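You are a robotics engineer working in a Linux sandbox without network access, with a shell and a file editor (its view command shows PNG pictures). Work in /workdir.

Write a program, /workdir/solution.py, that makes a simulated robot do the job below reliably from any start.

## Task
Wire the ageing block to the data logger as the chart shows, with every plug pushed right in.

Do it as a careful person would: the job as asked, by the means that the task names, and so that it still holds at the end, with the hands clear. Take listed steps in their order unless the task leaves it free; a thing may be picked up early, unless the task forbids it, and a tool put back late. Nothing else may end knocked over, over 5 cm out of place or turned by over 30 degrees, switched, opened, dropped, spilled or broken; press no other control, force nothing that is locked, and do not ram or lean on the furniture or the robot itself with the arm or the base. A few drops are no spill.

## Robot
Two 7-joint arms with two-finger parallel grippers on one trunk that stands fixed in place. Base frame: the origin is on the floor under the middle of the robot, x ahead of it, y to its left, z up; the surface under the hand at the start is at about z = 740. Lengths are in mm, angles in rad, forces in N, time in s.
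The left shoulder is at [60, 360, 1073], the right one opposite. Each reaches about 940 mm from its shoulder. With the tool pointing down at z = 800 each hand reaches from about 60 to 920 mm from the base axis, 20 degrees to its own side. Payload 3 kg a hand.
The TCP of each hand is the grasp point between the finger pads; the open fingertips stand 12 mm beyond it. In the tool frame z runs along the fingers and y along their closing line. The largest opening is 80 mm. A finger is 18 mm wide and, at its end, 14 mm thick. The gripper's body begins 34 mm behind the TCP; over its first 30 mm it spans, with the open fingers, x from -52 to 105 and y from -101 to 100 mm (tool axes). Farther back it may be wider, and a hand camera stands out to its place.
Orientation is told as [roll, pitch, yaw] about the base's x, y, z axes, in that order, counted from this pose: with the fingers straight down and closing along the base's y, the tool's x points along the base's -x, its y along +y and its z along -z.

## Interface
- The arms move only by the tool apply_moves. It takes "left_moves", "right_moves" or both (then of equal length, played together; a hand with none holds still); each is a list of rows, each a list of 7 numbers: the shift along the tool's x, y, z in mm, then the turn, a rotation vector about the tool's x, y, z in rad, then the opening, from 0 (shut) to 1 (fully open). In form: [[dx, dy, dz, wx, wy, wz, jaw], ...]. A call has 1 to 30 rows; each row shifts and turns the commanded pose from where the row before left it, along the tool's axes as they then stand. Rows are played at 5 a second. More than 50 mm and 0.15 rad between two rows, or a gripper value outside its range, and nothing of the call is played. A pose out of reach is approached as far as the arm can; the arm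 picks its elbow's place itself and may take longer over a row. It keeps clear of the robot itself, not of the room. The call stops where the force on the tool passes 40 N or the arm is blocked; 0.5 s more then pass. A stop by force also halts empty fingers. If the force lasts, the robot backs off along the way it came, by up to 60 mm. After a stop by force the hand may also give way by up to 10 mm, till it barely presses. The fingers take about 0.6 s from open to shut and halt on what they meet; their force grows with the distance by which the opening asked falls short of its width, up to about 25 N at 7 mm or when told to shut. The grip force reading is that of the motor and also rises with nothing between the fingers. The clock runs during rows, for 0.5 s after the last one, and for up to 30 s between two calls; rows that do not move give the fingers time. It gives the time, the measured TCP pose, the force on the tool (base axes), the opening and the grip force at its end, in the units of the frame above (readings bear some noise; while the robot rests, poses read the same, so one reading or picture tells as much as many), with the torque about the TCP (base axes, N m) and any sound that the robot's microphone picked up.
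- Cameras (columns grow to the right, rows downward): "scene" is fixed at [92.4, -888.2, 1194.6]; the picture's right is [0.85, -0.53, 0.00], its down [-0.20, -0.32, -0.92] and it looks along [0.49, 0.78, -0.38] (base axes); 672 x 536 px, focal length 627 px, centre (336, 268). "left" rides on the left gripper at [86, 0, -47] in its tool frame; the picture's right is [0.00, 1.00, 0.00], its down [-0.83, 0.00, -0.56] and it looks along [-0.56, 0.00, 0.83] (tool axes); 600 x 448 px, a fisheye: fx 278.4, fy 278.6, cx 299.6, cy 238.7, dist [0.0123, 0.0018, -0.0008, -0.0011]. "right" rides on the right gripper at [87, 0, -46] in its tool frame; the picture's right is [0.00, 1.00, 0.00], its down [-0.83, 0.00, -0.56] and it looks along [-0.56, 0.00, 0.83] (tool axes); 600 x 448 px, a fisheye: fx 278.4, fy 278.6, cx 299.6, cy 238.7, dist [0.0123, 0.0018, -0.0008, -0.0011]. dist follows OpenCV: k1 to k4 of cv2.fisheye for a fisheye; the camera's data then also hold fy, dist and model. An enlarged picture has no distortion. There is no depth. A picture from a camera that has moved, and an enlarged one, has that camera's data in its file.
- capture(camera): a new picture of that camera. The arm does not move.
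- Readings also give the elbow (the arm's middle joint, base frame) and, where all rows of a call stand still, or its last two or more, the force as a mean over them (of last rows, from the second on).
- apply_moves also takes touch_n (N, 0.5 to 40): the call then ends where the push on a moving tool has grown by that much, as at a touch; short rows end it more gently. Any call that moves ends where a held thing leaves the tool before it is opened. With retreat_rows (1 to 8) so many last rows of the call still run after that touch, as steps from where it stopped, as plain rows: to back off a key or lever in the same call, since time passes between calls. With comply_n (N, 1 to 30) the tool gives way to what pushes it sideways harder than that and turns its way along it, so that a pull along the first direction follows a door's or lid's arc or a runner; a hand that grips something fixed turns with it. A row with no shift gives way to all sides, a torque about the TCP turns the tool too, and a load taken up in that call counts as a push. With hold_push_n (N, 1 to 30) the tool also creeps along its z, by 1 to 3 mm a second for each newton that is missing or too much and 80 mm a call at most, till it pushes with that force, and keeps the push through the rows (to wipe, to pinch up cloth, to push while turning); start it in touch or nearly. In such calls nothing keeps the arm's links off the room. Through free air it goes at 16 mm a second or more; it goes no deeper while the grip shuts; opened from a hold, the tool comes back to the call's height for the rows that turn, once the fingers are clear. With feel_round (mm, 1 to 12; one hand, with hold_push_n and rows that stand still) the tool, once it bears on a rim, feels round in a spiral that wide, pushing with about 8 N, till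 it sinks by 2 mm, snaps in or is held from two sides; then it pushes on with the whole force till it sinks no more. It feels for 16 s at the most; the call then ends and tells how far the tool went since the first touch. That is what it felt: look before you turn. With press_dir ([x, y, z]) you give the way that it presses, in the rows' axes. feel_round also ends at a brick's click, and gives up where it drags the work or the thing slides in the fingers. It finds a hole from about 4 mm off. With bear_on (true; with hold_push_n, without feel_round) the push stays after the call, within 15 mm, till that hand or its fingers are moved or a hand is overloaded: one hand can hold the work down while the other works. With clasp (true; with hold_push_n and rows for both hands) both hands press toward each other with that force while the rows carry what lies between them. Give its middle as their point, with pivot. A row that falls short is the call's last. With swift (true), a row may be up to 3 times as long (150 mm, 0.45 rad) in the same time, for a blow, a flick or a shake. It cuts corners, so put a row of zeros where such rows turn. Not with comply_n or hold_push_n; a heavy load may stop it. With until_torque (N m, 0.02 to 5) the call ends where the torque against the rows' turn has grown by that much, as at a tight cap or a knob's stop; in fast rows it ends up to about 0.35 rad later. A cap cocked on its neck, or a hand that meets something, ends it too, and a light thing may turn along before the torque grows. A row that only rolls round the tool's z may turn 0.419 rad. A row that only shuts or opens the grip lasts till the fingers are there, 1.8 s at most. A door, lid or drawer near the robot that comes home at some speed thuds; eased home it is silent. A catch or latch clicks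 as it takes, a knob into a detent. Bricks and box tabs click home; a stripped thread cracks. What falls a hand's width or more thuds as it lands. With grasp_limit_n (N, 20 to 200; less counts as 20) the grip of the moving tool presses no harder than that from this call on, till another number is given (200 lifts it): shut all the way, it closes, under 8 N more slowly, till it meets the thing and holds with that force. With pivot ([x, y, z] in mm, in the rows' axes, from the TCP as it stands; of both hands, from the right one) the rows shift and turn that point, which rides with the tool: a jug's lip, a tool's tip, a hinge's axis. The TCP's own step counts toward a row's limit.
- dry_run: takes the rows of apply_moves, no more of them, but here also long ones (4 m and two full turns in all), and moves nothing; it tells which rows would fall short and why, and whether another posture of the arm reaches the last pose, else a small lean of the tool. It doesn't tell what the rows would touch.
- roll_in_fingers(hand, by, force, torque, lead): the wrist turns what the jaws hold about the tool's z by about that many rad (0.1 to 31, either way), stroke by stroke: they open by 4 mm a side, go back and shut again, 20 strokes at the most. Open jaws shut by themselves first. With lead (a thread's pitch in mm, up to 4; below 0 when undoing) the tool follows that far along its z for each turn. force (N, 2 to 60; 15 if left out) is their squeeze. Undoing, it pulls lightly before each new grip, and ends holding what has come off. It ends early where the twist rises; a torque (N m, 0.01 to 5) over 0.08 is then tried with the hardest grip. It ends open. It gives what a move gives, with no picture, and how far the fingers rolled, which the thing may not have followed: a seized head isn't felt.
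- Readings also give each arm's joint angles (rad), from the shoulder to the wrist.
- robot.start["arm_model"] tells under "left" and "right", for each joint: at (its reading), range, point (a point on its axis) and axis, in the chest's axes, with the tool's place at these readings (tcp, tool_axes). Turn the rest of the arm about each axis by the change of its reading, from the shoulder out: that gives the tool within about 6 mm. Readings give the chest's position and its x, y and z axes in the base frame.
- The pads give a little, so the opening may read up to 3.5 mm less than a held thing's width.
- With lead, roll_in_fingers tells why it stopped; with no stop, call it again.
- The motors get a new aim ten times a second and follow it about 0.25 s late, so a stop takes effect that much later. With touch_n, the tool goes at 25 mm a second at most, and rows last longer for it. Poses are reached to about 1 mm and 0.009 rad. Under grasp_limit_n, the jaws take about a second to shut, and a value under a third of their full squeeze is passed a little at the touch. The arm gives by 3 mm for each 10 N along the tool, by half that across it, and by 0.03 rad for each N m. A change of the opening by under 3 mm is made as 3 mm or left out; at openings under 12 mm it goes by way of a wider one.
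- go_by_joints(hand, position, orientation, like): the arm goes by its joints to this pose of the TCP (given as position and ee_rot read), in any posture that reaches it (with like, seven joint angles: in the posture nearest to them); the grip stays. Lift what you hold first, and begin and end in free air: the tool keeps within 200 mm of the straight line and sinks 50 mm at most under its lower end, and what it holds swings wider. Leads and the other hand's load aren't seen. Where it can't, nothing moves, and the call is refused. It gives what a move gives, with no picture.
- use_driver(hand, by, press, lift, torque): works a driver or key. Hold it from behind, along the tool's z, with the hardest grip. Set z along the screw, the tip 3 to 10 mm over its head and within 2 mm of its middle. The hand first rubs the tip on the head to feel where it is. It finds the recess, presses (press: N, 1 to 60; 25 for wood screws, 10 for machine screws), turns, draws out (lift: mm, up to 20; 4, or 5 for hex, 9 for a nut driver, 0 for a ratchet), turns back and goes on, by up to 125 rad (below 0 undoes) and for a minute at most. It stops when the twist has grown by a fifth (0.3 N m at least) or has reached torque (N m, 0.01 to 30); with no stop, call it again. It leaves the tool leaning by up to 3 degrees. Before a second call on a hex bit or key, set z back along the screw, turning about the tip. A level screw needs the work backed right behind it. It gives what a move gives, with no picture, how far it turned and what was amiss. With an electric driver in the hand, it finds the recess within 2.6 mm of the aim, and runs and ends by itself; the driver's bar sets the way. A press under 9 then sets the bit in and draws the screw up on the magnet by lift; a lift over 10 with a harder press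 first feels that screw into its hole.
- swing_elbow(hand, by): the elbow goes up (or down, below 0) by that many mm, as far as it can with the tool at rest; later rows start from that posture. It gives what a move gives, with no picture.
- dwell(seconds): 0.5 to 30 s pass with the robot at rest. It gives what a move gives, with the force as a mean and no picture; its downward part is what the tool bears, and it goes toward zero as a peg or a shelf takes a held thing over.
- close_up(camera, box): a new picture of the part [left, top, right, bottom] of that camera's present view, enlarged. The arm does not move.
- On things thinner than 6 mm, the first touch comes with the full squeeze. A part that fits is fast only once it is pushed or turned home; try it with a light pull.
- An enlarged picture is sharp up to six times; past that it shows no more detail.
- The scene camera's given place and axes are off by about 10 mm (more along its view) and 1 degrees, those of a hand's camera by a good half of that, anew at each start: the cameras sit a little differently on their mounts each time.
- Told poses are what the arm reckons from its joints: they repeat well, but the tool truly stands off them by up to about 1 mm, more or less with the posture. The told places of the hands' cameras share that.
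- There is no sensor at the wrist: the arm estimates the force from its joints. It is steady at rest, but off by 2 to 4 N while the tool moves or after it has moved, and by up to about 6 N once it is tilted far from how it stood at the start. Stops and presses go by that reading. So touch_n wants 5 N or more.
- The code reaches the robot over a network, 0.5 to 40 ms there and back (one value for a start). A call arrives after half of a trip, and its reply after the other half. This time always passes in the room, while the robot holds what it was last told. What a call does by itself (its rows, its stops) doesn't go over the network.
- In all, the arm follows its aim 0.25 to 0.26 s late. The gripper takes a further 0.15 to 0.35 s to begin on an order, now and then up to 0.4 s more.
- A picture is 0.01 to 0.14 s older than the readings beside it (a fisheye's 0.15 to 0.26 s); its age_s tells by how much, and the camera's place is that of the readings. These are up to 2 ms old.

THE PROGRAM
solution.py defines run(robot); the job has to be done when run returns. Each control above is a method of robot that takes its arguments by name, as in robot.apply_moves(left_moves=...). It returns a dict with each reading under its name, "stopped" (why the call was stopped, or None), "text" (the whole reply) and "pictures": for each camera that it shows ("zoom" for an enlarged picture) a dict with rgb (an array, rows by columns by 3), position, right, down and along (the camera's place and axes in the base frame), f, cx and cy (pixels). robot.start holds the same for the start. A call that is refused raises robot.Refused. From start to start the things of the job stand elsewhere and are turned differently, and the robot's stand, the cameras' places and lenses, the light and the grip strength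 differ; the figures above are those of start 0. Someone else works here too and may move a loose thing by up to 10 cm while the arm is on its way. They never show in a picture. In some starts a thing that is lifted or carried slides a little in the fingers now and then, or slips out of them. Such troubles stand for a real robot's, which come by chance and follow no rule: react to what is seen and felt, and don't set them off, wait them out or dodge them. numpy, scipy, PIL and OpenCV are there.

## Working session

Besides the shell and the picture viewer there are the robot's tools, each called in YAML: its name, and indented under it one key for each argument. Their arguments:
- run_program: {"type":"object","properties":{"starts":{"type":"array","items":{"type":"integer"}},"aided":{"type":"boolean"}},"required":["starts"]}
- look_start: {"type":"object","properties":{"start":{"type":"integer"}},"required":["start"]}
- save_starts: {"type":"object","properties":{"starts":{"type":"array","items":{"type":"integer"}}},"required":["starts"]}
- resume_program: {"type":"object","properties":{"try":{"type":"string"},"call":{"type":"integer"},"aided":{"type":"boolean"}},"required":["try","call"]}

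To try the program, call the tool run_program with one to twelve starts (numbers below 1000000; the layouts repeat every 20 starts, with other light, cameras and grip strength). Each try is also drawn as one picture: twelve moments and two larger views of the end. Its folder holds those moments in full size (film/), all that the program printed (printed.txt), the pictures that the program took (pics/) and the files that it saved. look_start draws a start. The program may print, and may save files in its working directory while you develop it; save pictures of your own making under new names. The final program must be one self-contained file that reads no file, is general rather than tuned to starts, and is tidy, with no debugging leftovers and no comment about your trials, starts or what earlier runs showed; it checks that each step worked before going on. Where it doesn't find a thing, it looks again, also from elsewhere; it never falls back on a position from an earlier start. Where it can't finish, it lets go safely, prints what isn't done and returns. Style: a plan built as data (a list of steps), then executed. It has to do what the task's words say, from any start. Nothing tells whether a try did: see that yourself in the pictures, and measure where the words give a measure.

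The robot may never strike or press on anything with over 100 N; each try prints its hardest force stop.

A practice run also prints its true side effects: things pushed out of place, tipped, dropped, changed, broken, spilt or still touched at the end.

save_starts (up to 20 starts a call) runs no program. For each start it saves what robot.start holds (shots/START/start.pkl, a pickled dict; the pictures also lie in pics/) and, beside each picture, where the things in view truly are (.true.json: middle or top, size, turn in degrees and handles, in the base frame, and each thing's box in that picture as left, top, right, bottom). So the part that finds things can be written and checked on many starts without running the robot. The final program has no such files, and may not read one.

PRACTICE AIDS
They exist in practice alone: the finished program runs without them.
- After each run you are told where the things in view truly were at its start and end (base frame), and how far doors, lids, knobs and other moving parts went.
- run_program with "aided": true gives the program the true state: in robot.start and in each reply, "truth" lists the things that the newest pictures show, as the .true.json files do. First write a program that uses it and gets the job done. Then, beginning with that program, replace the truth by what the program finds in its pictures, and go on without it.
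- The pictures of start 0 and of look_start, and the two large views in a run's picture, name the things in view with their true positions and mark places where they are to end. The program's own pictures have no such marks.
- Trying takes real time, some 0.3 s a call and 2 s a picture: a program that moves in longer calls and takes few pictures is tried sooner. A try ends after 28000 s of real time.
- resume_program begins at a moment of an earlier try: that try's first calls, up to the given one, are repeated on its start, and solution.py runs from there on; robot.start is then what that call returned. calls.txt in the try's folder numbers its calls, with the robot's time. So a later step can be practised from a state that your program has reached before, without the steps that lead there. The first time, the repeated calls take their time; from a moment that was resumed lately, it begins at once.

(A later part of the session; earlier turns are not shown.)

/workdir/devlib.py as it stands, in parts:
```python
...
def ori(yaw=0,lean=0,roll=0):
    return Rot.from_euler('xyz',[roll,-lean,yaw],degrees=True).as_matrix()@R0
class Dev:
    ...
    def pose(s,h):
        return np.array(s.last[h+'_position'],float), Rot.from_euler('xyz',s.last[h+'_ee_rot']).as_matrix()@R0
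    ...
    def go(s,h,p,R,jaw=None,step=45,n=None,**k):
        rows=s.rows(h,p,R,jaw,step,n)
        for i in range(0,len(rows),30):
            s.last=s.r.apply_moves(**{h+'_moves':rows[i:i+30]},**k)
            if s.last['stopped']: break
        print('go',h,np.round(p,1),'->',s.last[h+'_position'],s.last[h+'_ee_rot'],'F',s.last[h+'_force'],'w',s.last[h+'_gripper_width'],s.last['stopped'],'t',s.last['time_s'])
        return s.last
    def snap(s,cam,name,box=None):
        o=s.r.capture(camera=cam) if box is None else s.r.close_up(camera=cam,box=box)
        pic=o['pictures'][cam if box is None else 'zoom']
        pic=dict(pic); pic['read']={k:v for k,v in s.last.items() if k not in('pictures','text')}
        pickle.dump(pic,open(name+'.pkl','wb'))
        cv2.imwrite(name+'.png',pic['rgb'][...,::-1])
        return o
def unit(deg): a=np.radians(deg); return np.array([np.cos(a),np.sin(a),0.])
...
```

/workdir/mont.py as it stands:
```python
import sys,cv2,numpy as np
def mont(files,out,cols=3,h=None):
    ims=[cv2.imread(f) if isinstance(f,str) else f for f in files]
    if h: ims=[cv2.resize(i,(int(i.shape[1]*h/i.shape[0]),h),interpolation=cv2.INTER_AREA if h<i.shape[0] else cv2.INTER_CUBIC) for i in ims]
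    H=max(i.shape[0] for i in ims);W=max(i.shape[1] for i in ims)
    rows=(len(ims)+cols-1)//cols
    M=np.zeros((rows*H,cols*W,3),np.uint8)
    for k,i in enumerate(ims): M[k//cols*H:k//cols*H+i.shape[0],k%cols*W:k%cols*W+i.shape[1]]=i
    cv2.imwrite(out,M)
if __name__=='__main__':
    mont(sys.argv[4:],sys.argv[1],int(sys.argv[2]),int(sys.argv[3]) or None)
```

```bash
cd /workdir/runs/006_start9; grep -v "None t" printed.txt | cut -c1-220 | sed 's/the force on the tool passed its limit//; s/(the readings are from.*//' | head -90; python3 ../../mont.py ../../v/m.png 4 400 $(ls -tr *_4.png)
```

```text
{'data logger': {'name': 'data logger', 'centre': [736.0, -138.0, 790.0], 'size': [210.0, 120.0, 100.0], 'yaw': -89.0, 'tilt': 0, 'foot_top_z': [740.0, 840.0]}, 'ageing block': {'name': 'ageing block', 'centre': [751.0, 
green [([618.0, -110.0, 746.0], -178.0, 90), ([568.0, -111.0, 746.0], -178.0, 90)]
[([642.0, -180.0, 785.0], -89.0, 90)] [ 638.71302213 -179.70424364  785.        ]
-23.509918785452683
RESULT green1 [(np.float64(-12.7), [664.0, -179.0, 785.0], -89.0, 90)] [('data logger', [736.0, -138.0, 790.0], -89.0)]
green [([640.0, -115.0, 746.0], -93.0, 90)]
go right [ 630.  -114.5  753. ] -> [630.5, -114.9, 754.6] [0.003, -0.351, -0.056] F [1.1, -0.5, -0.7] w 36.4 stopped in row 4 (right hand):  at 40 N 
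go right [ 630.  -114.5  753. ] -> [630.7, -115.2, 754.6] [0.0, -0.349, -0.052] F [-0.2, 1.6, 0.3] w 30.4 stopped in row 1 (right hand):  at 40 N 
[([656.0, 85.0, 782.0], -85.0, 90)] [653.53685425  84.7562106  785.        ]
go right [674.4  87.  792. ] -> [655.3, 86.1, 790.5] [-0.01, -0.333, 0.11] F [-0.2, -0.8, -0.8] w 21.3 stopped in row 10 (right hand):  at 40 N 
-36.10604870982588
RESULT green2 [] [('ageing block', [751.0, 95.0, 800.0], -84.0)]
black [([597.0, -375.0, 746.0], -92.0, 90), ([595.0, -425.0, 746.0], -92.0, 90)]
[([662.0, 5.0, 784.0], -85.0, 89)] [661.89913132   5.19445897 785.        ]
go right [682.8   7.4 792. ] -> [667.3, 6.9, 792.8] [0.0, -0.352, 0.07] F [-1.1, -0.6, 0.4] w 21.3 stopped in row 11 (right hand):  at 40 N 
-32.4504402562048
RESULT black1 [] [('ageing block', [751.0, 95.0, 800.0], -84.0)]
black [([668.0, 12.0, 746.0], -44.0, 90), ([567.0, -363.0, 746.0], -170.0, 90)]
go right [661.1   4.8 783. ] -> [661.4, 7.1, 826.1] [0.0, -0.346, 0.808] F [0.3, 1.8, 2.7] w 36.0 stopped in row 3 (right hand):  at 40 N 
go right [661.1   4.8 753. ] -> [662.5, 8.6, 820.9] [-0.059, -0.349, 0.829] F [2.7, 3.0, 0.4] w 36.4 stopped in row 4 (right hand):  at 48 N 
go right [661.1   4.8 753. ] -> [663.4, 9.6, 818.8] [-0.054, -0.361, 0.82] F [-1.2, 4.2, -0.8] w 34.6 stopped in row 2 (right hand):  at 46 N 
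go right [661.1   4.8 773. ] -> [664.6, 6.9, 809.6] [-0.08, -0.349, 0.826] F [1.6, -0.4, 0.2] w 9.1 stopped in row 5 (right hand):  at 55 N 
[] [ 638.01492587 -139.71033583  785.        ]
-17.514374984276255
RESULT black2 [] [('data logger', [738.0, -137.0, 790.0], -90.0)]
blue [([591.0, 317.0, 746.0], -75.0, 90), ([604.0, 268.0, 746.0], -75.0, 90)]
go left [594.3 265.4 753. ] -> [594.0, 265.4, 754.0] [0.0, -0.344, 0.265] F [1.0, 1.9, 3.4] w 21.3 stopped in row 1 (left hand):  at 40 N 
[([661.0, 46.0, 773.0], -84.0, 91)] [657.71799278  44.97533479 785.        ]
-26.77721858358101
RESULT blue1 [] [('ageing block', [751.0, 95.0, 800.0], -84.0)]
blue [([592.0, 316.0, 746.0], -43.0, 90), ([668.0, 44.0, 747.0], -103.0, 86)]
go left [585.2 308.7 753. ] -> [585.0, 308.6, 754.0] [0.002, -0.346, 0.819] F [1.5, 0.0, 1.1] w 21.3 stopped in row 1 (left hand):  at 40 N 
go left [585.2 308.7 773. ] -> [585.9, 308.7, 772.4] [0.002, -0.344, 0.819] F [1.1, 0.2, 0.7] w 21.0 stopped in row 2 (left hand): the held thing left the tool; the commanded pose is now the measured one t 150.6
[([642.0, -217.0, 775.0], -89.0, 90)] [ 640. -217.  785.]
-23.0
RESULT blue2 [] [('data logger', [747.0, -136.0, 790.0], -87.0)]
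red [([804.0, -323.0, 746.0], -96.0, 90), ([800.0, -373.0, 746.0], -95.0, 90)]
[([649.0, -102.0, 784.0], -87.0, 90)] [ 647.04086734 -101.18374232  785.        ]
-22.326967969799842
RESULT red1 [(np.float64(-14.0), [671.0, -99.0, 785.0], -86.0, 90)] [('data logger', [750.0, -135.0, 790.0], -88.0)]
red [([768.0, -297.0, 746.0], -118.0, 90)]
go right [ 759.2 -292.3  783. ] -> [761.6, -292.8, 812.6] [0.003, -0.346, -0.492] F [0.8, -0.3, 1.1] w 36.4 stopped in row 4 (right hand):  at 40 N 
go right [ 759.2 -292.3  753. ] -> [763.3, -291.5, 810.3] [0.08, -0.337, -0.511] F [1.3, -1.1, 0.2] w 36.4 stopped in row 4 (right hand):  at 49 N 
go right [ 759.2 -292.3  753. ] -> [765.7, -290.8, 808.5] [0.103, -0.346, -0.51] F [1.9, -1.4, 3.2] w 1.0 stopped in row 2 (right hand):  at 52 N 
go right [ 759.2 -292.3  773. ] -> [766.0, -290.5, 808.8] [0.107, -0.341, -0.517] F [0.7, 1.1, -0.7] w 0.0 stopped in row 4 (right hand):  at 49 N 
[] [645.17457719 164.31796223 785.        ]
-50.33606256786308
RESULT red2 [] [('ageing block', [751.0, 95.0, 800.0], -84.0)]
yellow [([692.0, 426.0, 746.0], -74.0, 90), ([705.0, 378.0, 746.0], -75.0, 90)]
go left [695.3 375.4 753. ] -> [695.1, 374.8, 753.8] [-0.002, -0.349, 0.263] F [1.2, 1.1, 1.9] w 35.7 stopped in row 4 (left hand):  at 40 N 
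[([652.0, -57.0, 783.0], -87.0, 90)] [649.26773922 -58.46888452 785.        ]
-22.895493043444567
RESULT yellow1 [(np.float64(-12.3), [675.0, -58.0, 785.0], -88.0, 90)] [('data logger', [751.0, -135.0, 790.0], -88.0)]
yellow [([620.0, 263.0, 746.0], -27.0, 90)]
go left [615.5 254.1 783. ] -> [616.6, 254.2, 810.8] [-0.021, -0.345, 1.098] F [2.4, 0.6, 2.5] w 36.4 stopped in row 4 (left hand):  at 40 N 
go left [615.5 254.1 753. ] -> [620.3, 251.4, 802.2] [-0.117, -0.319, 1.14] F [-1.3, 2.0, 4.6] w 36.4 stopped in row 5 (left hand):  at 46 N 
go left [615.5 254.1 753. ] -> [621.9, 251.4, 797.7] [-0.162, -0.298, 1.154] F [1.7, 4.1, 3.4] w 36.4 stopped in row 2 (left hand):  at 48 N 
go left [615.5 254.1 773. ] -> [622.2, 250.8, 799.3] [-0.16, -0.304, 1.155] F [2.1, 0.0, 0.0] w 0.0 stopped in row 3 (left hand):  at 50 N 
go left [615.5 254.1 880. ] -> [622.7, 251.0, 798.5] [-0.159, -0.305, 1.155] F [0.0, 0.4, 1.9] w 0.0 stopped in row 1 (left hand):  at 40 N 
[] [649.35571572 124.53708641 785.        ]
-17.661435690046336
RESULT yellow2 [] [('ageing block', [751.0, 95.0, 800.0], -84.0)]
```

View /workdir/v/m.png

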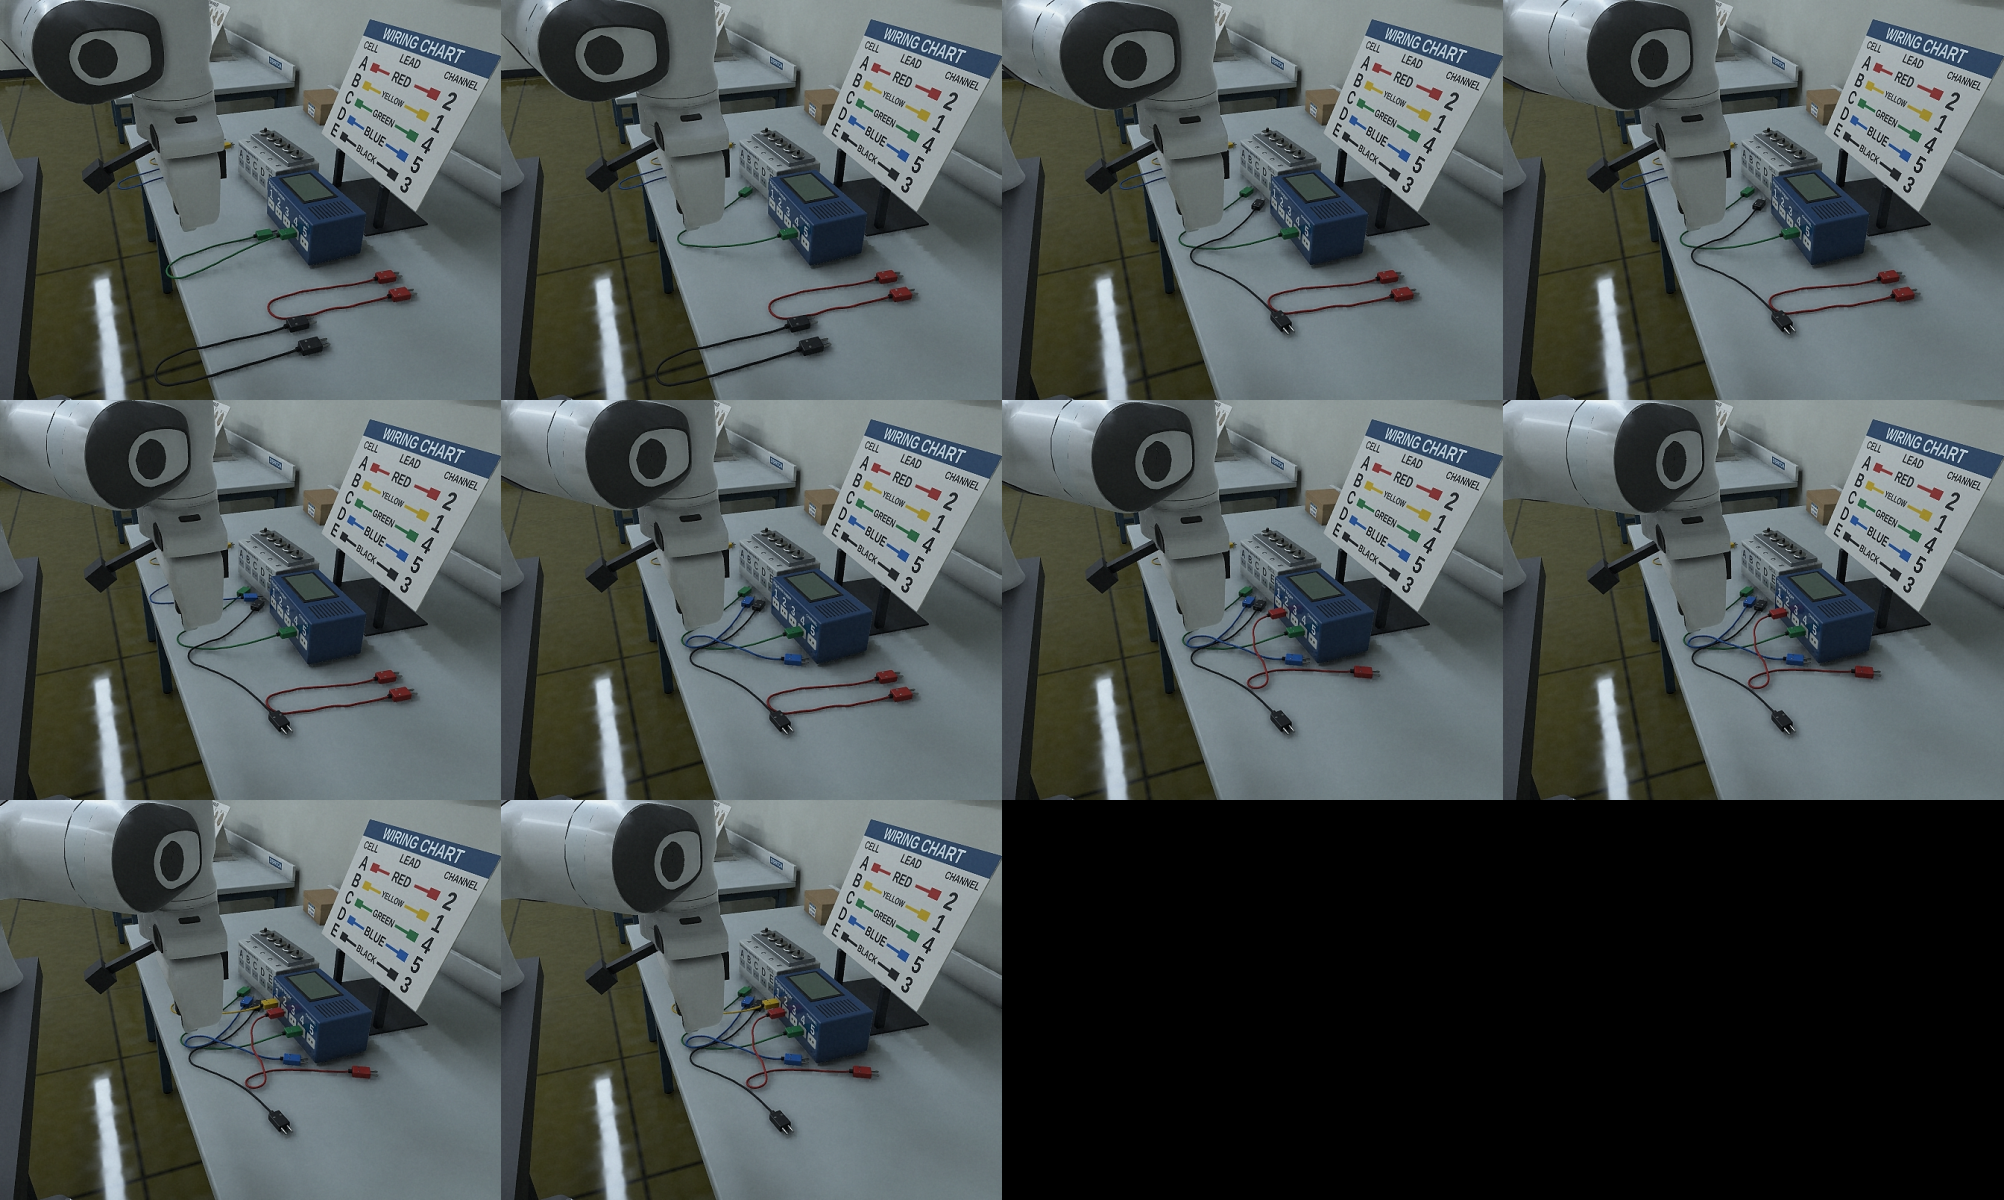

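```bash
cd /workdir; ls runs/006_start9/pics | head -60 | tr '\n' ' '; sed -n 50,75p runs/006_start9/calls.txt | cut -c1-100; grep -n "t [0-9.]*$" runs/006_start9/printed.txt | sed -n 38,48p | cut -c1-140; cd runs/006_start9;  python3 ../../mont.py ../../v/m.png 3 448 green2_1.png green2_2.png green2_3.png black1_1.png black1_2.png black1_3.png
```

```text
000_left.json 000_left.png 000_right.json 000_right.png 000_scene.json 000_scene.png 005_right.json 005_right.png 008_left.json 008_left.png 011_right.json 011_right.png 012_scene.json 012_scene.png 018_right.json 018_right.png 028_right.json 028_right.png 030_right.json 030_right.png 036_right.json 036_right.png 038_scene.json 038_scene.png 039_right.json 039_right.png 040_scene.json 040_scene.png 046_right.json 046_right.png 055_right.json 055_right.png 058_right.json 058_right.png 063_right.json 063_right.png 066_scene.json 066_scene.png 067_right.json 067_right.png 068_scene.json 068_scene.png 074_right.json 074_right.png 083_right.json 083_right.png 086_right.json 086_right.png 091_right.json 091_right.png 094_scene.json 094_scene.png 095_right.json 095_right.png 096_scene.json 096_scene.png 102_right.json 102_right.png 111_right.json 111_right.png 50 58.0 s apply_moves
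51 59.1 s apply_moves
52 60.2 s apply_moves
53 61.3 s apply_moves
54 61.3 s capture
55 65.0 s apply_moves
56 65.0 s capture
57 65.0 s capture
58 65.0 s capture
59 66.7 s apply_moves
60 68.8 s apply_moves
61 70.1 s apply_moves
62 71.1 s dwell
63 71.1 s capture
64 72.3 s apply_moves
65 73.2 s apply_moves
66 74.7 s apply_moves
67 78.5 s apply_moves
68 80.0 s apply_moves
69 80.9 s apply_moves
70 81.9 s dwell
71 81.9 s capture
72 84.5 s apply_moves
73 84.5 s capture
74 85.2 s apply_moves
75 86.3 s apply_moves
48:go right [ 587.  -374.7  783. ] -> [585.9, -374.9, 783.0] [0.001, -0.347, -0.039] F [0.8, 0.5, 0.6] w 36.0 None t 68.8
49:go right [ 587.  -374.7  753. ] -> [587.3, -375.4, 757.2] [0.004, -0.351, -0.03] F [-1.0, -1.7, 6.5] w 36.0 None t 70.1
50:go right [ 587.  -374.7  753. ] -> [588.3, -371.7, 756.2] [0.005, -0.351, -0.035] F [-1.5, 5.9, 15.1] w 21.7 None t 72.3
51:go right [ 587.  -374.7  773. ] -> [585.6, -377.0, 765.3] [-0.005, -0.348, -0.035] F [0.1, 0.3, -1.2] w 21.7 None t 73.2
52:go right [ 587.  -374.7  880. ] -> [586.7, -374.3, 880.9] [-0.005, -0.346, -0.035] F [0.9, -1.7, -2.1] w 21.7 None t 74.7
53:go right [624.1   1.2 880. ] -> [623.6, 1.0, 880.3] [0.0, -0.349, 0.105] F [0.8, -0.5, 0.1] w 21.7 None t 78.5
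54:go right [644.    3.3 792. ] -> [644.6, 3.7, 792.5] [0.002, -0.349, 0.105] F [0.1, -0.7, -0.4] w 21.7 None t 80.0
55:go right [653.9   4.4 792. ] -> [653.7, 4.2, 792.0] [0.002, -0.349, 0.105] F [0.4, -0.8, -1.8] w 21.7 None t 80.9
57:go right [682.8   7.4 792. ] -> [667.3, 6.9, 792.8] [0.0, -0.352, 0.07] F [-1.1, -0.6, 0.4] w 21.3 stopped in row 11 (right hand): the fo
59:go right [663.3   6.5 792.8] -> [663.6, 6.8, 791.5] [-0.002, -0.352, 0.07] F [-0.9, -0.3, 0.0] w 21.3 None t 85.2
60:go right [663.6   6.8 791.5] -> [663.7, 6.7, 791.9] [-0.002, -0.352, 0.07] F [0.8, 0.4, 0.9] w 27.3 None t 86.3
```

View /workdir/v/m.png

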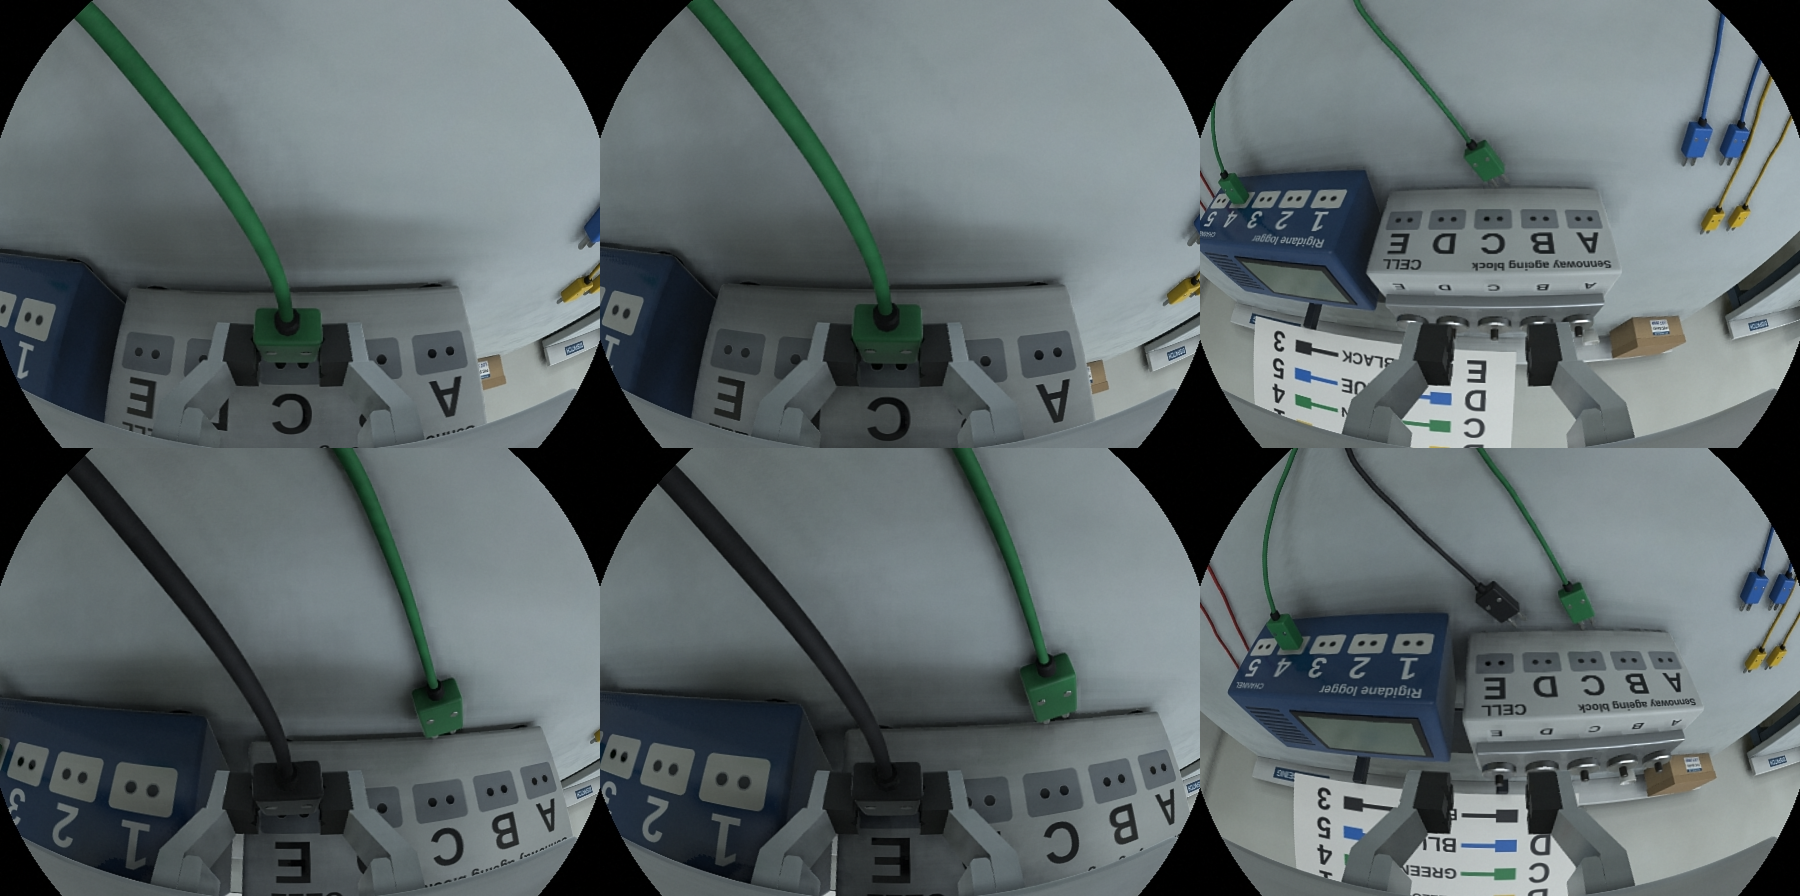

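```bash
cd /workdir; cat > solution.py <<'E'
import sys; sys.path.insert(0,'/workdir')
from devlib import *
def run(robot):
    d=Dev(robot); h='right'
    b=6; n=unit(b); ex=unit(b-90)
    s=np.array([751,95,785])-n*60+ex*80
    p0,R=d.pose(h)
    for dz,dy in ((0,0),(2,0),(4,0),(2,2),(2,-2)):
      d.go(h,p0+Z*dz+ex*dy,R); d.go(h,p0+Z*dz+ex*dy+n*6,R)
      for k in range(10):
        o=robot.apply_moves(right_moves=[[*(R.T@n*2),0,0,0,0],[0]*7,[0]*7,[0]*7]); d.last=o
        p=np.array(o['right_position'])-s
        print(k,round(p@n,1),round(p@ex,1),round(p[2],1),'F',o['right_force'],o['right_ft_torque'],o['stopped'],[(t['centre'],t['yaw'],t['tilt']) for t in o['truth'] if t['name'] in('black plug',) and t['centre'][2]>770])
        if o['stopped'] or o['right_force'][0]<-22: break
      d.go(h,d.pose(h)[0]-n*20,R,step=8)
E
```

```text
(no output)
```

resume_program:
  try: "006_start9"
  call: 71
  aided: true

```text
start 9: the program ran to its end; ended at 146 s after 55 calls; force stops 5, the hardest at 40 N; side effects: tc black a is still touched; picture: runs/007_start9/film.png
truly, at the start (base frame, mm): red lead middle [663.0, -335.0, 742.0]; red plug middle [804.0, -323.0, 746.0], turned -96.0 degrees; red plug middle [799.0, -373.0, 746.0], turned -96.0 degrees; yellow lead middle [565.0, 365.0, 742.0]; yellow plug middle [692.0, 426.0, 746.0], turned -74.0 degrees; yellow plug middle [705.0, 378.0, 746.0], turned -75.0 degrees; green lead middle [588.0, 28.0, 742.0]; green plug middle [618.0, -110.0, 746.0], turned -178.0 degrees; green plug middle [568.0, -111.0, 746.0], turned -178.0 degrees; blue lead middle [463.0, 257.0, 741.0]; blue plug middle [591.0, 317.0, 746.0], turned -75.0 degrees; blue plug middle [604.0, 268.0, 746.0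], turned -75.0 degrees; black lead middle [457.0, -395.0, 741.0]; black plug middle [597.0, -375.0, 746.0], turned -92.0 degrees; black plug middle [595.0, -425.0, 746.0], turned -92.0 degrees; ageing block middle [751.0, 95.0, 800.0], turned -84.0 degrees
truly, at the end (base frame, mm): red lead middle [664.0, -329.0, 743.0]; red plug middle [804.0, -323.0, 746.0], turned -96.0 degrees; red plug middle [800.0, -373.0, 746.0], turned -95.0 degrees; yellow lead middle [565.0, 365.0, 742.0]; yellow plug middle [692.0, 426.0, 746.0], turned -74.0 degrees; yellow plug middle [705.0, 378.0, 746.0], turned -75.0 degrees; green lead middle [545.0, -66.0, 751.0]; green plug middle [663.0, 80.0, 746.0], turned -54.0 degrees; green plug middle [668.0, -174.0, 785.0], turned -92.0 degrees; blue lead middle [463.0, 257.0, 741.0]; blue plug middle [591.0, 317.0, 746.0], turned -75.0 degrees; blue plug middle [604.0, 268.0, 746.0], turned -75.0 degrees; black lead middle [533.0, -144.0, 753.0]; black plug middle [661.0, 7.0, 785.0], turned -84.0 degrees; black plug middle [567.0, -363.0, 746.0], turned -170.0 degrees; ageing block middle [751.0, 95.0, 800.0], turned -84.0 degrees
, 7.0, 787.0], -84.0, 85)]
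7 -29.1 -0.5 9.6 F [-15.1, -1.5, -1.9] [-0.49, -0.31, -0.81] None [([679.0, 7.0, 787.0], -85.0, 86)]
8 -27.9 -0.7 9.9 F [-17.5, -6.3, 1.0] [-0.16, -0.07, -0.35] None [([680.0, 7.0, 787.0], -85.0, 86)]
9 -27.0 -0.5 9.8 F [-20.7, -4.7, 2.3] [-1.05, -0.23, -1.38] None [([680.0, 7.0, 787.0], -85.0, 86)]
go right [652.9   4.7 794.8] -> [659.0, 5.1, 795.9] [0.009, -0.349, 0.108] F [1.7, 0.1, -1.2] w 21.3 None t 122.8
go right [653.8   2.2 793.9] -> [654.1, 2.3, 794.2] [0.005, -0.358, 0.101] F [0.2, -0.1, -0.4] w 21.3 None t 123.5
go right [659.8   2.8 793.9] -> [659.4, 2.4, 793.0] [0.0, -0.346, 0.103] F [0.8, 0.7, -1.6] w 21.3 None t 124.2
0 -38.8 2.6 8.1 F [0.1, -0.3, -1.9] [-0.19, -0.07, -0.12] None [([669.0, 3.0, 784.0], -84.0, 85)]
1 -36.2 2.3 7.8 F [0.7, -0.4, -0.9] [-0.25, 0.03, -0.17] None [([671.0, 4.0, 784.0], -84.0, 85)]
2 -35.2 2.3 7.6 F [-2.6, 1.1, -1.3] [-0.34, 0.17, 0.0] None [([673.0, 4.0, 784.0], -84.0, 85)]
3 -35.1 2.3 7.8 F [-7.4, -0.3, -0.8] [-0.35, 0.17, -0.04] None [([673.0, 4.0, 784.0], -84.0, 85)]
4 -35.1 2.2 7.9 F [-14.1, -2.6, 0.7] [-0.34, 0.17, -0.05] None [([673.0, 4.0, 784.0], -84.0, 85)]
5 -35.0 2.2 7.9 F [-21.6, -5.1, 4.0] [-0.34, 0.14, -0.07] None [([673.0, 4.0, 784.0], -84.0, 84)]
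6 -34.9 2.1 7.8 F [-27.5, -7.0, 5.5] [-0.37, 0.21, -0.13] None [([673.0, 4.0, 784.0], -84.0, 84)]
go right [645.3   1.3 792.8] -> [653.6, 2.1, 792.8] [0.002, -0.361, 0.105] F [0.4, -0.1, -0.5] w 21.3 None t 134.4
go right [653.4   6.2 793.9] -> [653.3, 6.4, 794.0] [0.005, -0.347, 0.103] F [1.2, -0.6, -0.7] w 21.3 None t 135.2
go right [659.4   6.8 793.9] -> [659.6, 6.3, 794.3] [0.007, -0.347, 0.101] F [1.0, -0.4, -1.0] w 21.3 None t 135.9
0 -37.9 -1.7 9.4 F [-0.6, -0.5, -1.5] [-0.28, -0.04, -0.1] None [([669.0, 8.0, 786.0], -84.0, 85)]
1 -35.9 -1.6 8.9 F [0.5, 0.4, -0.6] [-0.29, -0.12, -0.12] None [([672.0, 8.0, 786.0], -84.0, 85)]
2 -35.0 -2.0 9.2 F [-2.9, 0.1, 0.7] [-0.22, 0.0, -0.07] None [([672.0, 8.0, 786.0], -84.0, 85)]
3 -34.9 -2.0 9.3 F [-9.3, -1.4, 2.2] [-0.16, -0.06, -0.21] None [([672.0, 8.0, 786.0], -84.0, 85)]
4 -34.9 -2.0 9.3 F [-16.4, -3.9, 5.4] [-0.16, -0.09, -0.24] None [([672.0, 8.0, 786.0], -84.0, 85)]
5 -34.9 -2.1 9.3 F [-20.5, -5.7, 6.6] [-0.17, -0.08, -0.28] None [([672.0, 8.0, 786.0], -84.0, 85)]
6 -34.7 -2.1 9.0 F [-25.6, -8.0, 6.7] [-0.19, 0.11, -0.2] None [([672.0, 8.0, 786.0], -84.0, 86)]
go right [645.1   5.5 794. ] -> [653.8, 5.7, 793.4] [0.004, -0.354, 0.106] F [0.5, 0.3, -0.5] w 21.3 None t 146.1
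```

```bash
cd /workdir; cut -c1-170 runs/007_start0/printed.txt 2>/dev/null; sed 's/the force on the tool passed its limit//; s/(the readings are from after the stop); the commanded pose is now the measured one//' runs/007_start9/printed.txt | cut -c1-190 | head -48
```

```text
go right [653.6   4.2 791.9] -> [653.6, 4.2, 791.9] [0.002, -0.349, 0.104] F [0.4, -0.8, -1.8] w 21.7 None t 82.6
go right [659.6   4.8 791.9] -> [659.6, 5.2, 791.6] [0.002, -0.347, 0.105] F [0.6, -0.6, 0.0] w 21.7 None t 83.3
0 -38.2 0.4 6.8 F [0.5, -0.1, -1.2] [-0.16, 0.06, -0.21] None [([671.0, 5.0, 784.0], -85.0, 89)]
1 -36.8 0.3 6.8 F [-3.8, 0.6, 0.4] [-0.26, -0.3, -0.47] None [([672.0, 6.0, 784.0], -85.0, 89)]
2 -36.6 0.1 6.8 F [-7.0, -0.5, 2.0] [-0.22, -0.22, -0.57] None [([672.0, 6.0, 784.0], -85.0, 89)]
3 -35.7 -0.5 7.3 F [-11.0, -1.7, 2.8] [-0.29, -0.16, -0.71] None [([673.0, 6.0, 785.0], -85.0, 89)]
4 -35.3 -0.5 7.5 F [-15.4, -2.2, 3.3] [-0.27, -0.18, -0.86] None [([673.0, 7.0, 785.0], -85.0, 89)]
5 -33.7 -0.9 7.7 F [-16.5, -2.1, 4.2] [-0.12, -0.36, -0.86] None [([675.0, 7.0, 785.0], -86.0, 90)]
6 -31.9 -1.4 7.6 F [-18.9, -2.0, 3.3] [-0.24, -0.44, -1.13] None [([676.0, 7.0, 785.0], -86.0, 90)]
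7 -29.5 -1.0 9.0 F [2.1, -1.5, 1.1] [-0.22, -0.08, -0.12] stopped in row 2 (right hand):  at 40 N  [([679.0, 8.0, 786.0], -86.0, 87)]
go right [650.3   5.  794. ] -> [648.8, 4.9, 791.8] [0.008, -0.344, 0.103] F [0.7, 0.6, 0.2] w 21.3 None t 94.5
go right [653.6   4.2 793.9] -> [653.5, 3.3, 794.1] [0.005, -0.349, 0.105] F [-0.1, -0.1, -1.6] w 21.3 None t 95.2
go right [659.6   4.8 793.9] -> [659.9, 5.8, 794.5] [0.005, -0.351, 0.106] F [-0.6, 0.1, -0.8] w 21.3 None t 96.0
0 -38.0 -0.7 9.0 F [-0.4, 1.1, 0.7] [-0.25, -0.1, -0.07] None [([670.0, 7.0, 786.0], -84.0, 87)]
1 -36.6 -0.2 9.3 F [0.3, 1.1, -0.4] [-0.16, 0.05, -0.14] None [([672.0, 6.0, 786.0], -84.0, 87)]
2 -34.5 -0.1 9.2 F [-1.0, 0.1, 0.1] [-0.1, 0.03, -0.33] None [([674.0, 7.0, 786.0], -84.0, 87)]
3 -33.5 -0.0 9.4 F [-3.4, -0.9, 1.4] [-0.34, 0.09, -0.31] None [([675.0, 7.0, 786.0], -84.0, 87)]
4 -32.0 -0.3 9.4 F [-6.6, -1.7, 0.3] [-0.41, -0.15, -0.4] None [([676.0, 7.0, 786.0], -85.0, 87)]
5 -31.4 -0.5 9.3 F [-8.8, -1.8, -0.3] [-0.35, -0.09, -0.39] None [([677.0, 7.0, 786.0], -85.0, 87)]
6 -30.7 -0.6 9.3 F [-15.7, -3.8, 2.8] [-0.67, -0.48, -1.22] None [([677.0, 7.0, 786.0], -85.0, 87)]
7 -28.3 -0.7 9.6 F [-1.9, -0.6, 2.7] [-0.25, 0.08, 0.02] stopped in row 3 (right hand):  at 40 N  [([680.0, 7.0, 787.0], -86.0, 86)]
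go right [651.6   4.8 794.6] -> [651.0, 4.8, 793.6] [0.004, -0.342, 0.105] F [-0.4, 1.0, -0.1] w 21.3 None t 107.2
go right [653.6   4.2 795.9] -> [654.6, 3.7, 796.2] [0.0, -0.351, 0.107] F [0.5, -0.2, -0.7] w 21.3 None t 107.9
go right [659.6   4.8 795.9] -> [658.7, 5.2, 795.5] [0.0, -0.351, 0.107] F [0.3, -1.3, -0.6] w 21.3 None t 108.6
0 -38.9 0.1 10.8 F [-0.6, -1.0, -2.2] [-0.23, 0.1, -0.09] None [([669.0, 6.0, 788.0], -84.0, 86)]
1 -37.2 -0.1 10.9 F [-0.4, 0.7, -1.3] [-0.23, -0.07, -0.15] None [([671.0, 6.0, 788.0], -84.0, 86)]
2 -35.0 -0.3 10.7 F [-0.3, 1.4, 0.0] [-0.22, -0.03, 0.0] None [([673.0, 7.0, 788.0], -84.0, 86)]
3 -33.2 -0.0 10.3 F [-2.0, -0.7, -0.6] [-0.27, 0.07, -0.07] None [([675.0, 6.0, 787.0], -84.0, 86)]
4 -32.4 -0.1 10.3 F [-5.9, -1.1, -0.3] [-0.32, -0.04, -0.16] None [([676.0, 6.0, 787.0], -84.0, 86)]
5 -31.0 0.2 10.2 F [-6.0, -1.3, -0.3] [-0.38, 0.1, -0.13] None [([677.0, 7.0, 787.0], -84.0, 86)]
6 -30.8 0.1 10.3 F [-12.4, -2.4, -0.3] [-0.38, 0.11, -0.25] None [([677.0, 7.0, 787.0], -84.0, 85)]
7 -29.1 -0.5 9.6 F [-15.1, -1.5, -1.9] [-0.49, -0.31, -0.81] None [([679.0, 7.0, 787.0], -85.0, 86)]
8 -27.9 -0.7 9.9 F [-17.5, -6.3, 1.0] [-0.16, -0.07, -0.35] None [([680.0, 7.0, 787.0], -85.0, 86)]
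9 -27.0 -0.5 9.8 F [-20.7, -4.7, 2.3] [-1.05, -0.23, -1.38] None [([680.0, 7.0, 787.0], -85.0, 86)]
go right [652.9   4.7 794.8] -> [659.0, 5.1, 795.9] [0.009, -0.349, 0.108] F [1.7, 0.1, -1.2] w 21.3 None t 122.8
go right [653.8   2.2 793.9] -> [654.1, 2.3, 794.2] [0.005, -0.358, 0.101] F [0.2, -0.1, -0.4] w 21.3 None t 123.5
go right [659.8   2.8 793.9] -> [659.4, 2.4, 793.0] [0.0, -0.346, 0.103] F [0.8, 0.7, -1.6] w 21.3 None t 124.2
0 -38.8 2.6 8.1 F [0.1, -0.3, -1.9] [-0.19, -0.07, -0.12] None [([669.0, 3.0, 784.0], -84.0, 85)]
1 -36.2 2.3 7.8 F [0.7, -0.4, -0.9] [-0.25, 0.03, -0.17] None [([671.0, 4.0, 784.0], -84.0, 85)]
2 -35.2 2.3 7.6 F [-2.6, 1.1, -1.3] [-0.34, 0.17, 0.0] None [([673.0, 4.0, 784.0], -84.0, 85)]
3 -35.1 2.3 7.8 F [-7.4, -0.3, -0.8] [-0.35, 0.17, -0.04] None [([673.0, 4.0, 784.0], -84.0, 85)]
4 -35.1 2.2 7.9 F [-14.1, -2.6, 0.7] [-0.34, 0.17, -0.05] None [([673.0, 4.0, 784.0], -84.0, 85)]
5 -35.0 2.2 7.9 F [-21.6, -5.1, 4.0] [-0.34, 0.14, -0.07] None [([673.0, 4.0, 784.0], -84.0, 84)]
6 -34.9 2.1 7.8 F [-27.5, -7.0, 5.5] [-0.37, 0.21, -0.13] None [([673.0, 4.0, 784.0], -84.0, 84)]
go right [645.3   1.3 792.8] -> [653.6, 2.1, 792.8] [0.002, -0.361, 0.105] F [0.4, -0.1, -0.5] w 21.3 None t 134.4
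go right [653.4   6.2 793.9] -> [653.3, 6.4, 794.0] [0.005, -0.347, 0.103] F [1.2, -0.6, -0.7] w 21.3 None t 135.2
go right [659.4   6.8 793.9] -> [659.6, 6.3, 794.3] [0.007, -0.347, 0.101] F [1.0, -0.4, -1.0] w 21.3 None t 135.9
0 -37.9 -1.7 9.4 F [-0.6, -0.5, -1.5] [-0.28, -0.04, -0.1] None [([669.0, 8.0, 786.0], -84.0, 85)]
```

```bash
cd /workdir; cat > solution.py <<'E'
import sys; sys.path.insert(0,'/workdir')
from devlib import *
import json
def run(robot):
    d=Dev(robot); T={}
    def look(h,name,p,o,jaw=None,box=None):
        d.go(h,p,o,jaw=jaw); robot.dwell(seconds=.5); r=d.snap(h,name)
        for t in r['truth']: T[t['name']+str(t['centre'] if 'plug' in t['name'] else '')]=t
        if box: d.snap(h,name+'z',box)
    d.go('left',[380,380,1020],ori(0,0)); d.go('right',[380,-380,1020],ori(0,0))
    look('left','l0',[480,380,1000],ori(0,5))
    look('right','r0',[480,-380,1000],ori(0,5))
    d.go('left',[350,480,1020],ori(0,0))
    look('right','r1',[420,-20,950],ori(0,30),box=[110,60,490,345])
    look('right','r2',[430,-20,1050],ori(0,50),box=[150,130,450,354])
    look('right','r3',[470,-180,900],ori(0,15))
    look('right','r4',[470,100,900],ori(0,15))
    json.dump(list(T.values()),open('truth.json','w'))
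E
```

```text
(no output)
```

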